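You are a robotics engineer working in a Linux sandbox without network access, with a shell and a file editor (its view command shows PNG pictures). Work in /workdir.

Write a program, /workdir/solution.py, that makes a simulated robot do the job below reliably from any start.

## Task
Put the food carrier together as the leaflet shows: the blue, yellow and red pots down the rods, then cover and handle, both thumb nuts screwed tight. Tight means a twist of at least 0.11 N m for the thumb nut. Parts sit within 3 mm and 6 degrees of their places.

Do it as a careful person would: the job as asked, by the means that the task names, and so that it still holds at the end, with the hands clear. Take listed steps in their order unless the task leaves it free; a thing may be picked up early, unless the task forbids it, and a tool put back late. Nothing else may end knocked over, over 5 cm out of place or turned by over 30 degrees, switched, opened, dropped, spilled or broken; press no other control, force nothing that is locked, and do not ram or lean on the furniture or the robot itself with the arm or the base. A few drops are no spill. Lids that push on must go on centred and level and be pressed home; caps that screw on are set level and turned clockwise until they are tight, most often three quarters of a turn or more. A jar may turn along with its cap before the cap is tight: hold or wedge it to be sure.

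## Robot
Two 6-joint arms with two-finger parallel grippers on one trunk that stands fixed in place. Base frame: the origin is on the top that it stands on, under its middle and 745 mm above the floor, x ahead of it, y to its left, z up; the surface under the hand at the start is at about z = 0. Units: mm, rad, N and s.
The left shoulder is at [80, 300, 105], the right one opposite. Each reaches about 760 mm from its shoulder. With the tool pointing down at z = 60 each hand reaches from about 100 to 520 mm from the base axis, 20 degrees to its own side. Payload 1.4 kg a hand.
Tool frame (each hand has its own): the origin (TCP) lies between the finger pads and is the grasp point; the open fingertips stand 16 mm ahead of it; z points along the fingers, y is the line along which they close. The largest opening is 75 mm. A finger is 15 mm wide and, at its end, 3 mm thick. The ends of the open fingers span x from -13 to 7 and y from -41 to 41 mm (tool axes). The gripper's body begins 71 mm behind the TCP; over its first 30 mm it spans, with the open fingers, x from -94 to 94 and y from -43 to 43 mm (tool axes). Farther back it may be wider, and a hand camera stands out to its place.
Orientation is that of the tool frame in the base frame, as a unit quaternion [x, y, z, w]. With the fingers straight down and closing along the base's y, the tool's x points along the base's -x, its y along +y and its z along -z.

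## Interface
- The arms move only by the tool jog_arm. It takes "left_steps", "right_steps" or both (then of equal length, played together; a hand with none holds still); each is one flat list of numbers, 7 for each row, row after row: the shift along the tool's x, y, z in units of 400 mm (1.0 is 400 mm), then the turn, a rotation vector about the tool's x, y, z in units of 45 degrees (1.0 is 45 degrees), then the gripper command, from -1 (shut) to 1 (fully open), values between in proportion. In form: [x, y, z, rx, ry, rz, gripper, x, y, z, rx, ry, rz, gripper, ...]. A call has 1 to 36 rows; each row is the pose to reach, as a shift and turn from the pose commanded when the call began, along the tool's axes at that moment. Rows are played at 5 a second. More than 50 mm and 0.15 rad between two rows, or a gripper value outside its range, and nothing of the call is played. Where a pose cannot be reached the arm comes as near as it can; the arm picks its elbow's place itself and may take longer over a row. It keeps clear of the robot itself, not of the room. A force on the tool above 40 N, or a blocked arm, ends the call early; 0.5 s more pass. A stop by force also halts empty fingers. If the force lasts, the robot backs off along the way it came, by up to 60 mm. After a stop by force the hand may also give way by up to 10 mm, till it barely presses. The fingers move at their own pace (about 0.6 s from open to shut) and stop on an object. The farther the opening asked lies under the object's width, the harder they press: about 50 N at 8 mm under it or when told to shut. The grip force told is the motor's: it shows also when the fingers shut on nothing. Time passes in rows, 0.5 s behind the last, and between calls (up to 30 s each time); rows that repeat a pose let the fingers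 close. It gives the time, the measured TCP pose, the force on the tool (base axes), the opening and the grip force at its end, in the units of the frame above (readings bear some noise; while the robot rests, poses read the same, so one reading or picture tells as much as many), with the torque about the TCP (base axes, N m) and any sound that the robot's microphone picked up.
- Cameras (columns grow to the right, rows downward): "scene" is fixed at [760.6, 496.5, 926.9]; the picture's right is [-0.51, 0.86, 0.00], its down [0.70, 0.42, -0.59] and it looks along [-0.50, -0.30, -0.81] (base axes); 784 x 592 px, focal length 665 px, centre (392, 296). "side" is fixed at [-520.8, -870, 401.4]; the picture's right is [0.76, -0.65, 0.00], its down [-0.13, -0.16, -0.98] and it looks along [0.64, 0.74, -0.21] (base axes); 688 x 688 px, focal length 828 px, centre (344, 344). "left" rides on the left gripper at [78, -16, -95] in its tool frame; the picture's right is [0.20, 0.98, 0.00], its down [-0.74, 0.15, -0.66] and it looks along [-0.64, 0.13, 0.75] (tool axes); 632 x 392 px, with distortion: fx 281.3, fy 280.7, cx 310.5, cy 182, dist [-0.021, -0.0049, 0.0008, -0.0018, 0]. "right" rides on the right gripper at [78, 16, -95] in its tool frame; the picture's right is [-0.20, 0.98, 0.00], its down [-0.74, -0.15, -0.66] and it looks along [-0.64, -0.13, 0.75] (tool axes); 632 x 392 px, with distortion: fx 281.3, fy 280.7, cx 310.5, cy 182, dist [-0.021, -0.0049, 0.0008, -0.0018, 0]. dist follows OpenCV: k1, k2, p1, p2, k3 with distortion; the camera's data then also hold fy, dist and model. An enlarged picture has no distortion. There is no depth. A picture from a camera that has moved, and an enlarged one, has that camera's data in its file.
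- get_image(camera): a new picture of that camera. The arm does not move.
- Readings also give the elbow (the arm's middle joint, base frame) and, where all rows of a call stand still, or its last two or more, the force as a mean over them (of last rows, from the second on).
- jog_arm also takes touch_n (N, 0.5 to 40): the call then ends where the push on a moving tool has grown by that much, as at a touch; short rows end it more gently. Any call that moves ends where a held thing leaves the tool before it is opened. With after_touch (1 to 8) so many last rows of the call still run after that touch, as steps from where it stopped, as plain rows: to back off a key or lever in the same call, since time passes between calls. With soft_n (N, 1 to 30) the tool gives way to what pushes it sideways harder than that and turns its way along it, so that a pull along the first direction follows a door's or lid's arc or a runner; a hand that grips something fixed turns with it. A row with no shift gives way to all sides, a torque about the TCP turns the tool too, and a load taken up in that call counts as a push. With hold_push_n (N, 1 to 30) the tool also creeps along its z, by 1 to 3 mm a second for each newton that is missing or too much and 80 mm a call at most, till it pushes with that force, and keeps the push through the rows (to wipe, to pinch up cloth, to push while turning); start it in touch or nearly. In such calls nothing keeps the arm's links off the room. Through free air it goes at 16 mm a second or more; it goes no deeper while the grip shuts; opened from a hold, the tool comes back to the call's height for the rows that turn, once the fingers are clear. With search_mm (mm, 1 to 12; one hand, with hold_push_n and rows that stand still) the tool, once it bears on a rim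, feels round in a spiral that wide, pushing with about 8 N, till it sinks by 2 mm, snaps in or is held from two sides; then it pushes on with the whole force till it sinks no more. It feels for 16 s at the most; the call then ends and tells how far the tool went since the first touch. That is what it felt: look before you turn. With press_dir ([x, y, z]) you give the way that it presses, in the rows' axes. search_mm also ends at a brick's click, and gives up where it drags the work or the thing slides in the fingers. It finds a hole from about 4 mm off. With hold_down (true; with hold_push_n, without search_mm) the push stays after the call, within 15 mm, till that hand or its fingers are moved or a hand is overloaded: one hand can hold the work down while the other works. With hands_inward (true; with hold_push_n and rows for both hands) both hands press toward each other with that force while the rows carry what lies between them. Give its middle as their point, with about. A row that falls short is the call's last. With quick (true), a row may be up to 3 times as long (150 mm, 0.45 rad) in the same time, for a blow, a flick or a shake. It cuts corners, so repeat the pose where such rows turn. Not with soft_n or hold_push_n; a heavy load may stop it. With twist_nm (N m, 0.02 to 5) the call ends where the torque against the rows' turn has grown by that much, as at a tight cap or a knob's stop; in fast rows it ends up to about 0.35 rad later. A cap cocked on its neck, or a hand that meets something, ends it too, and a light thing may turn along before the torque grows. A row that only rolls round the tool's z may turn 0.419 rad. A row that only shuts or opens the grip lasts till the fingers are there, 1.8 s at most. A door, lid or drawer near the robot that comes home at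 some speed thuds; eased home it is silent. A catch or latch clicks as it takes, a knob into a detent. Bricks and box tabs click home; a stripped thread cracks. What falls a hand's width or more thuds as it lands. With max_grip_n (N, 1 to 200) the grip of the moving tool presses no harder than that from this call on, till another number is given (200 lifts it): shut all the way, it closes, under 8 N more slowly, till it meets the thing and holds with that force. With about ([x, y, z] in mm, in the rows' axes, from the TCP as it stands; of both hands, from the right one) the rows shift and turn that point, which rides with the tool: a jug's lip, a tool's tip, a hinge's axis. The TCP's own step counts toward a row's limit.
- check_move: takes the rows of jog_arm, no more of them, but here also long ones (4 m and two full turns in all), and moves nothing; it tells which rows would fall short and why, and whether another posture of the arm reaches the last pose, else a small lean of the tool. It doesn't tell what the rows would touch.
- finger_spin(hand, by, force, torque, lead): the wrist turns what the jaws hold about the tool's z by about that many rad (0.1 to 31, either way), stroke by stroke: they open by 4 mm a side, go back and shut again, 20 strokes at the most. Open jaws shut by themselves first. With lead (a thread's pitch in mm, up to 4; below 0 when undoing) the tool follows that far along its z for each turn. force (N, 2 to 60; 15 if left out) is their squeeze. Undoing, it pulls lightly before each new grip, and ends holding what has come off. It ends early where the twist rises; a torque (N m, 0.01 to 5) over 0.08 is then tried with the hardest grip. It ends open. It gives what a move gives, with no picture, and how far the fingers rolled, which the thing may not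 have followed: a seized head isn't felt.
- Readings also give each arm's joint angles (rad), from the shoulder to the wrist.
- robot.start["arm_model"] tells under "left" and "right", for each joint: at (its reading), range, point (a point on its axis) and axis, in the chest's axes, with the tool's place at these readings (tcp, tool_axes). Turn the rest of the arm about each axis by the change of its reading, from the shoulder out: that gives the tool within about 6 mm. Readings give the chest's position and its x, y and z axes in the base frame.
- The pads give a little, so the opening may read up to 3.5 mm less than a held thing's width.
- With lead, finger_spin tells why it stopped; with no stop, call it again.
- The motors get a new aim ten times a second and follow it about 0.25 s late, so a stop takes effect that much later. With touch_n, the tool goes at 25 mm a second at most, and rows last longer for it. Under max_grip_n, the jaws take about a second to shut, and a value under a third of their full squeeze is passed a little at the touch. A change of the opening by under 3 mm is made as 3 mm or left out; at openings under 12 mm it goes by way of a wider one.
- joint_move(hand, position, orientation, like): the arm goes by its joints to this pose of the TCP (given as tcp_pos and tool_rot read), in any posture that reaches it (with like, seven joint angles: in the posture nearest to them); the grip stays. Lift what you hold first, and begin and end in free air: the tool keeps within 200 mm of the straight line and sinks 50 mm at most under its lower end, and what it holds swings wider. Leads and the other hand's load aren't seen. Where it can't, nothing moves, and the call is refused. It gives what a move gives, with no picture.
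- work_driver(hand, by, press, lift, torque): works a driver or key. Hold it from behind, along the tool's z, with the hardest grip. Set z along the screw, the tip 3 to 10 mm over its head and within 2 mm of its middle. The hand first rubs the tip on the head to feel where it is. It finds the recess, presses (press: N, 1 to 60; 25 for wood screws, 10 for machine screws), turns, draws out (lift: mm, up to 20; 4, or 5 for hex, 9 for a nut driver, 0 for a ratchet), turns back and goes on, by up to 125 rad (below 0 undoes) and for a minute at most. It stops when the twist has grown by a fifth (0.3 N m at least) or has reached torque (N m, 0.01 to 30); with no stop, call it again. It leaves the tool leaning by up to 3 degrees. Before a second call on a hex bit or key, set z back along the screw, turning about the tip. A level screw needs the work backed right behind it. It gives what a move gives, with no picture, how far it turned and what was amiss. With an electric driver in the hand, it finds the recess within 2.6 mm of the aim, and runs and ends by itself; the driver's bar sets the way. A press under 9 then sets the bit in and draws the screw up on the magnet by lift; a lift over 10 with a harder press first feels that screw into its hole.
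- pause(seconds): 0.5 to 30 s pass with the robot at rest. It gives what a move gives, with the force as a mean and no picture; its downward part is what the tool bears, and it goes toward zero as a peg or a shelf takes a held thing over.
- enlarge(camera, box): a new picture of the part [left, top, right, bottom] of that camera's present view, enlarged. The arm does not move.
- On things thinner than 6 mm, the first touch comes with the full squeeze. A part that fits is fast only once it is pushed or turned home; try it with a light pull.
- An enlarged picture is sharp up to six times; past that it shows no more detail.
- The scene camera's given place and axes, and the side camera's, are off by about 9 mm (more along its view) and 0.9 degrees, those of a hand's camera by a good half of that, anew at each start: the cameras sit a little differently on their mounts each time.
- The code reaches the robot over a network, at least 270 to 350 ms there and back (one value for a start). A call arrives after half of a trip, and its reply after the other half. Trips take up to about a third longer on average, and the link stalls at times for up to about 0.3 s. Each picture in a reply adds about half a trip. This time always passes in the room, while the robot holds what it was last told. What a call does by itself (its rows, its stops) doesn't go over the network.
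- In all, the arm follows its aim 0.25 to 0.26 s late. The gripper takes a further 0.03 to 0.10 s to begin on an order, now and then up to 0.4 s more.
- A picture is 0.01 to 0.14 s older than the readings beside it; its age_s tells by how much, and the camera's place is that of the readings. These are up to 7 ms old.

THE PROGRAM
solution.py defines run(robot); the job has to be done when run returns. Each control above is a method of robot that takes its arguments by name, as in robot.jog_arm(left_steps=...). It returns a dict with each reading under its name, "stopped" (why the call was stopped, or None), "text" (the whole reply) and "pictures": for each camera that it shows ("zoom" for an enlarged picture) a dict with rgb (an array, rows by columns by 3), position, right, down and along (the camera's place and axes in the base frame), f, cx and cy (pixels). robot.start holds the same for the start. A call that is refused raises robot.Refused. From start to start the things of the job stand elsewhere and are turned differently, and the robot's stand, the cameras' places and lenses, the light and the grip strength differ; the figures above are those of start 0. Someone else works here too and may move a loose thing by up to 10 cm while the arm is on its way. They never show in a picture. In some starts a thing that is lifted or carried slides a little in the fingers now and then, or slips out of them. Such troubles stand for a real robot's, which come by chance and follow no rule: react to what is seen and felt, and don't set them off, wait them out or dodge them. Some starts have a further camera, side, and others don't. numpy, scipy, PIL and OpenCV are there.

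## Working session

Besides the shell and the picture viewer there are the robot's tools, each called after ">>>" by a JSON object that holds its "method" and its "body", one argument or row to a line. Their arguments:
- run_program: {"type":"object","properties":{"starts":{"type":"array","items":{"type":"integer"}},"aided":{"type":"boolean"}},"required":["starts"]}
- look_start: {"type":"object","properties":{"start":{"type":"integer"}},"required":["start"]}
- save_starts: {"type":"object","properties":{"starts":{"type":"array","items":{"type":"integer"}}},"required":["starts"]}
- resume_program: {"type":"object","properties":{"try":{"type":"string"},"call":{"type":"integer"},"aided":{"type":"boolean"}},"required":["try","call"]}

Start 0 reads:
time_s: 0.0
left_tcp_pos: [397.4, 294.4, 114.9]
left_tool_rot: [-0.001, 1.0, -0.005, -0.005]
left_wrist_force: [-0.5, 0.7, -0.1]
left_torque: [0.0, 0.01, 0.01]
left_finger_gap: 74.9
left_grasp_force: 0.0
left_joint angles: [0.009, 0.438, 0.0, 1.332, 1.384, 1.56, 0.01]
left_elbow: [191.9, 299.1, 344.0]
right_tcp_pos: [398.9, -294.3, 119.9]
right_tool_rot: [0.0, 1.0, 0.007, -0.009]
right_wrist_force: [-0.2, -0.2, 0.1]
right_torque: [-0.04, -0.01, 0.02]
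right_finger_gap: 74.9
right_grasp_force: 0.0
right_joint angles: [0.009, 0.452, 0.0, 1.292, 1.415, 1.557, 0.009]
right_elbow: [195.1, -299.2, 341.9]
chest position: [0.0, 0.2, 104.9]
chest axes: [[1.0, 0.0, 0.0], [0.0, 1.0, 0.0], [0.0, 0.0, 1.0]]
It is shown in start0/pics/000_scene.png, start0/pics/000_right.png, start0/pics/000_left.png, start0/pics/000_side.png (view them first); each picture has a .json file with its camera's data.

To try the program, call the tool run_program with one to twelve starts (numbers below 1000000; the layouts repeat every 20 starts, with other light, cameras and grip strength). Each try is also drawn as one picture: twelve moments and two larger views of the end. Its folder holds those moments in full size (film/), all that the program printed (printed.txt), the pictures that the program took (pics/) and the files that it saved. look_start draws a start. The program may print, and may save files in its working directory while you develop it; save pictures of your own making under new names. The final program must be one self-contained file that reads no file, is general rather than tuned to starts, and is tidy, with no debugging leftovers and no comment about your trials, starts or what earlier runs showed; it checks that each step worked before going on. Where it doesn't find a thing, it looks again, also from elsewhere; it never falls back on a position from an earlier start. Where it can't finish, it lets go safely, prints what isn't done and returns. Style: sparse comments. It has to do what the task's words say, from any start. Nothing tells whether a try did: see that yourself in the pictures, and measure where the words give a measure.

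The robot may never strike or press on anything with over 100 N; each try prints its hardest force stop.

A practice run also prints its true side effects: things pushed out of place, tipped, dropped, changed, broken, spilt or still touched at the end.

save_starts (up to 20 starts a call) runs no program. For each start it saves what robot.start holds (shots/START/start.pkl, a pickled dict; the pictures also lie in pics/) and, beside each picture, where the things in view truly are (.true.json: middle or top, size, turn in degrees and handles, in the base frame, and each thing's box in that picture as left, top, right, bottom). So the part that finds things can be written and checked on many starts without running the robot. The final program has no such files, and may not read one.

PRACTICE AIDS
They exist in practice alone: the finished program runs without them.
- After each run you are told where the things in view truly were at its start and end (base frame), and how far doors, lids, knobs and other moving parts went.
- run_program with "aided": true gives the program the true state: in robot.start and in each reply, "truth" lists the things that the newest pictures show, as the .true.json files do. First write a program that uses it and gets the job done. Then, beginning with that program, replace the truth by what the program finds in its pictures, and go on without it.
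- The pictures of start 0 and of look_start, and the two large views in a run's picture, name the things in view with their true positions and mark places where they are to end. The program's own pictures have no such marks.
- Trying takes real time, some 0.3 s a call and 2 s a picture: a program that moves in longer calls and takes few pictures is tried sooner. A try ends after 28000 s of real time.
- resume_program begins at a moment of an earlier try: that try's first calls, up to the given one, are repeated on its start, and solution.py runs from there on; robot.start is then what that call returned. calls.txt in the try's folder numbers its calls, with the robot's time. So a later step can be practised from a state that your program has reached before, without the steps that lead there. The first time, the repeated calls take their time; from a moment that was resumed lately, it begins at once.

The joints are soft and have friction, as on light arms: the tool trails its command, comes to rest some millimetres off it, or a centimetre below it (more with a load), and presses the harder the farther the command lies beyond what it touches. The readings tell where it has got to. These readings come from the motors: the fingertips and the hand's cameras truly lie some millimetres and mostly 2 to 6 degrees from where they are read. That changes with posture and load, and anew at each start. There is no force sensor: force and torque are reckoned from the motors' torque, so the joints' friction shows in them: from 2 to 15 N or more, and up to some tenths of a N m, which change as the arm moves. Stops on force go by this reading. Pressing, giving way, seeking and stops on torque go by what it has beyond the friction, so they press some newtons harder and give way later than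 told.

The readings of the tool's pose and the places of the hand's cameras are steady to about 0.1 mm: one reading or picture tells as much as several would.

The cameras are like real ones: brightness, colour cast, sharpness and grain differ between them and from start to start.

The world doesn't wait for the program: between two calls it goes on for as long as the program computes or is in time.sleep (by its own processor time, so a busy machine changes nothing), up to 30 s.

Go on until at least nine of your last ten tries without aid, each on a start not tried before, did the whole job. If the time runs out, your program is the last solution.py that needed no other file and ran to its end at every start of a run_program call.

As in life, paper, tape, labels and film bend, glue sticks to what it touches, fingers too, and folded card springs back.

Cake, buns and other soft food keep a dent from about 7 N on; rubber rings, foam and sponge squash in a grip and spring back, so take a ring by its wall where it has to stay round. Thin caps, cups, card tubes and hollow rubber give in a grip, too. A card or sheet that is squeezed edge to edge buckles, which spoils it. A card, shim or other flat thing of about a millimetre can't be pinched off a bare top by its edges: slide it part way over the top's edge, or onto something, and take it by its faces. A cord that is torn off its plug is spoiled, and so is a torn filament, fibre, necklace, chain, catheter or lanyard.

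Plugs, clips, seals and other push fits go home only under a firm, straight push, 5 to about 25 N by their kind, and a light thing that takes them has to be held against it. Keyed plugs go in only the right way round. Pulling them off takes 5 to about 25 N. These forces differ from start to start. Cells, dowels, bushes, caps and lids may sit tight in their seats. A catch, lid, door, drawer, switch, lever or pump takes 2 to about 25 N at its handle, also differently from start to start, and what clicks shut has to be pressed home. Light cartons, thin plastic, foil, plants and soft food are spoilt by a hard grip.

```bash
cd /workdir; ls -laR . | head -50; cat start0/pics/*.json; nproc; free -g; python3 -c "import cv2, scipy, numpy; print(cv2.__version__, scipy.__version__, numpy.__version__)"; pip list 2>/dev/null
```

```text
.:
total 16
drwxr-xr-x  4 agent agent 4096 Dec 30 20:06 .
drwxr-xr-x 22 root  root  4096 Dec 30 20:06 ..
drwxr-xr-x  2 agent agent 4096 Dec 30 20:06 pics
drwxr-xr-x  3 agent agent 4096 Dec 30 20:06 start0

./pics:
total 8
drwxr-xr-x 2 agent agent 4096 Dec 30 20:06 .
drwxr-xr-x 4 agent agent 4096 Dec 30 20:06 ..

./start0:
total 12
drwxr-xr-x 3 agent agent 4096 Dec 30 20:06 .
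drwxr-xr-x 4 agent agent 4096 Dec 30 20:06 ..
drwxr-xr-x 2 agent agent 4096 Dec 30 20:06 pics

./start0/pics:
total 2164
drwxr-xr-x 2 agent agent   4096 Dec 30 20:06 .
drwxr-xr-x 3 agent agent   4096 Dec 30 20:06 ..
-rw-r--r-- 1 agent agent    274 Jan  1  1970 000_left.json
-rw-r--r-- 1 agent agent 341949 Jan  1  1970 000_left.png
-rw-r--r-- 1 agent agent    275 Jan  1  1970 000_right.json
-rw-r--r-- 1 agent agent 362864 Jan  1  1970 000_right.png
-rw-r--r-- 1 agent agent    191 Jan  1  1970 000_scene.json
-rw-r--r-- 1 agent agent 756933 Jan  1  1970 000_scene.png
-rw-r--r-- 1 agent agent    197 Jan  1  1970 000_side.json
-rw-r--r-- 1 agent agent 721698 Jan  1  1970 000_side.png
{"position": [321.4, 278.7, 211.3], "right": [-0.2053, 0.9787, -0.0081], "down": [0.7463, 0.1618, 0.6457], "along": [0.6332, 0.1265, -0.7636], "f": 281.3, "cx": 310.5, "cy": 182.0, "fy": 280.7, "dist": [-0.021, -0.0049, 0.0008, -0.0018, 0], "model": "radial", "age_s": 0.04}{"position": [321.5, -279.5, 216.4], "right": [0.2032, 0.9791, 0.0092], "down": [0.7508, -0.1618, 0.6404], "along": [0.6285, -0.1232, -0.768], "f": 281.3, "cx": 310.5, "cy": 182.0, "fy": 280.7, "dist": [-0.021, -0.0049, 0.0008, -0.0018, 0], "model": "radial", "age_s": 0.046}{"position": [760.6, 496.5, 926.9], "right": [-0.513, 0.8584, 0.0], "down": [0.6953, 0.4155, -0.5864], "along": [-0.5034, -0.3009, -0.81], "f": 664.9, "cx": 392.0, "cy": 296.0, "age_s": 0.09}{"position": [-520.8, -870.0, 401.4], "right": [0.7581, -0.6521, 0.0], "down": [-0.1346, -0.1564, -0.9785], "along": [0.6381, 0.7418, -0.2063], "f": 827.6, "cx": 344.0, "cy": 344.0, "age_s": 0.064}2
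               total        used        free      shared  buff/cache   available
Mem:               3           0           3           0           0           3
Swap:              0           0           0
4.12.0 1.16.1 2.3.5
```

View /workdir/start0/pics/000_scene.png

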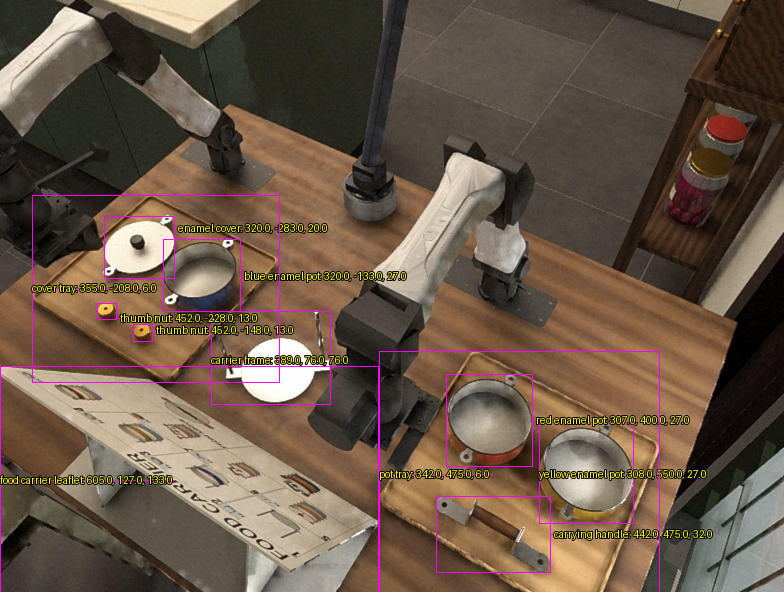

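View /workdir/start0/pics/000_right.png

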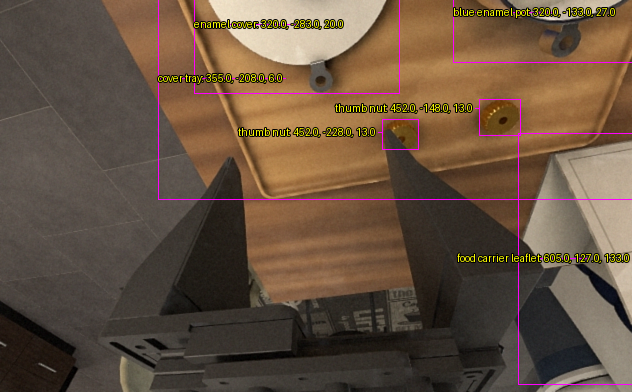

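View /workdir/start0/pics/000_left.png

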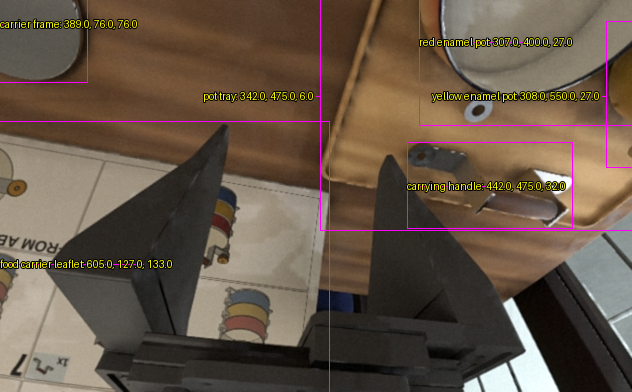

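View /workdir/start0/pics/000_side.png

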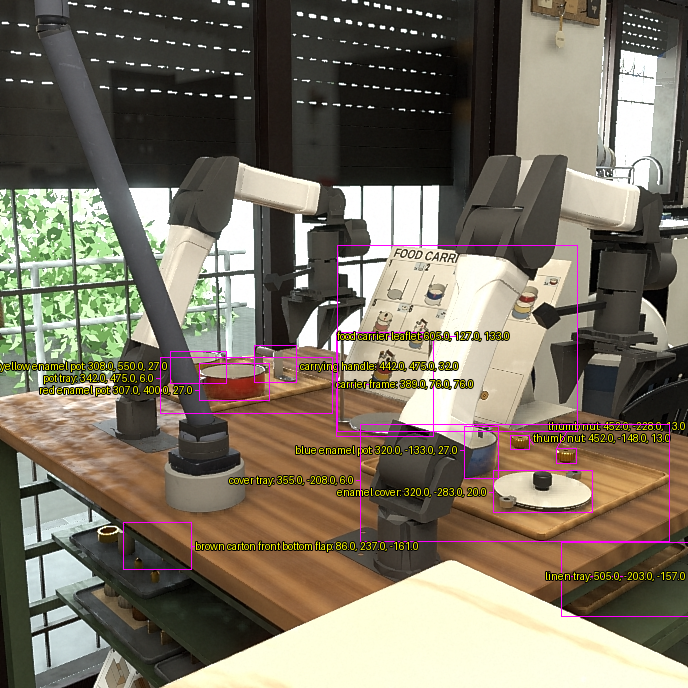

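>>> {"method": "save_starts", "body": {
  "starts": [0,1,2,3,4,5,6,7,8,9,10,11,12,13,14,15,16,17,18,19]
}}

```text
shots/0: start.pkl, pics/000_scene.true.json, pics/000_right.true.json, pics/000_left.true.json, pics/000_side.true.json
shots/1: start.pkl, pics/000_scene.true.json, pics/000_right.true.json, pics/000_left.true.json, pics/000_side.true.json
shots/2: start.pkl, pics/000_scene.true.json, pics/000_right.true.json, pics/000_left.true.json, pics/000_side.true.json
shots/3: start.pkl, pics/000_scene.true.json, pics/000_right.true.json, pics/000_left.true.json, pics/000_side.true.json
shots/4: start.pkl, pics/000_scene.true.json, pics/000_right.true.json, pics/000_left.true.json, pics/000_side.true.json
shots/5: start.pkl, pics/000_scene.true.json, pics/000_right.true.json, pics/000_left.true.json, pics/000_side.true.json
shots/6: start.pkl, pics/000_scene.true.json, pics/000_right.true.json, pics/000_left.true.json, pics/000_side.true.json
shots/7: start.pkl, pics/000_scene.true.json, pics/000_right.true.json, pics/000_left.true.json, pics/000_side.true.json
shots/8: start.pkl, pics/000_scene.true.json, pics/000_right.true.json, pics/000_left.true.json, pics/000_side.true.json
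shots/9: start.pkl, pics/000_scene.true.json, pics/000_right.true.json, pics/000_left.true.json, pics/000_side.true.json
shots/10: start.pkl, pics/000_scene.true.json, pics/000_right.true.json, pics/000_left.true.json, pics/000_side.true.json
shots/11: start.pkl, pics/000_scene.true.json, pics/000_right.true.json, pics/000_left.true.json, pics/000_side.true.json
shots/12: start.pkl, pics/000_scene.true.json, pics/000_right.true.json, pics/000_left.true.json, pics/000_side.true.json
shots/13: start.pkl, pics/000_scene.true.json, pics/000_right.true.json, pics/000_left.true.json, pics/000_side.true.json
shots/14: start.pkl, pics/000_scene.true.json, pics/000_right.true.json, pics/000_left.true.json, pics/000_side.true.json
shots/15: start.pkl, pics/000_scene.true.json, pics/000_right.true.json, pics/000_left.true.json, pics/000_side.true.json
shots/16: start.pkl, pics/000_scene.true.json, pics/000_right.true.json, pics/000_left.true.json, pics/000_side.true.json
shots/17: start.pkl, pics/000_scene.true.json, pics/000_right.true.json, pics/000_left.true.json, pics/000_side.true.json
shots/18: start.pkl, pics/000_scene.true.json, pics/000_right.true.json, pics/000_left.true.json, pics/000_side.true.json
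shots/19: start.pkl, pics/000_scene.true.json, pics/000_right.true.json, pics/000_left.true.json, pics/000_side.true.json
```

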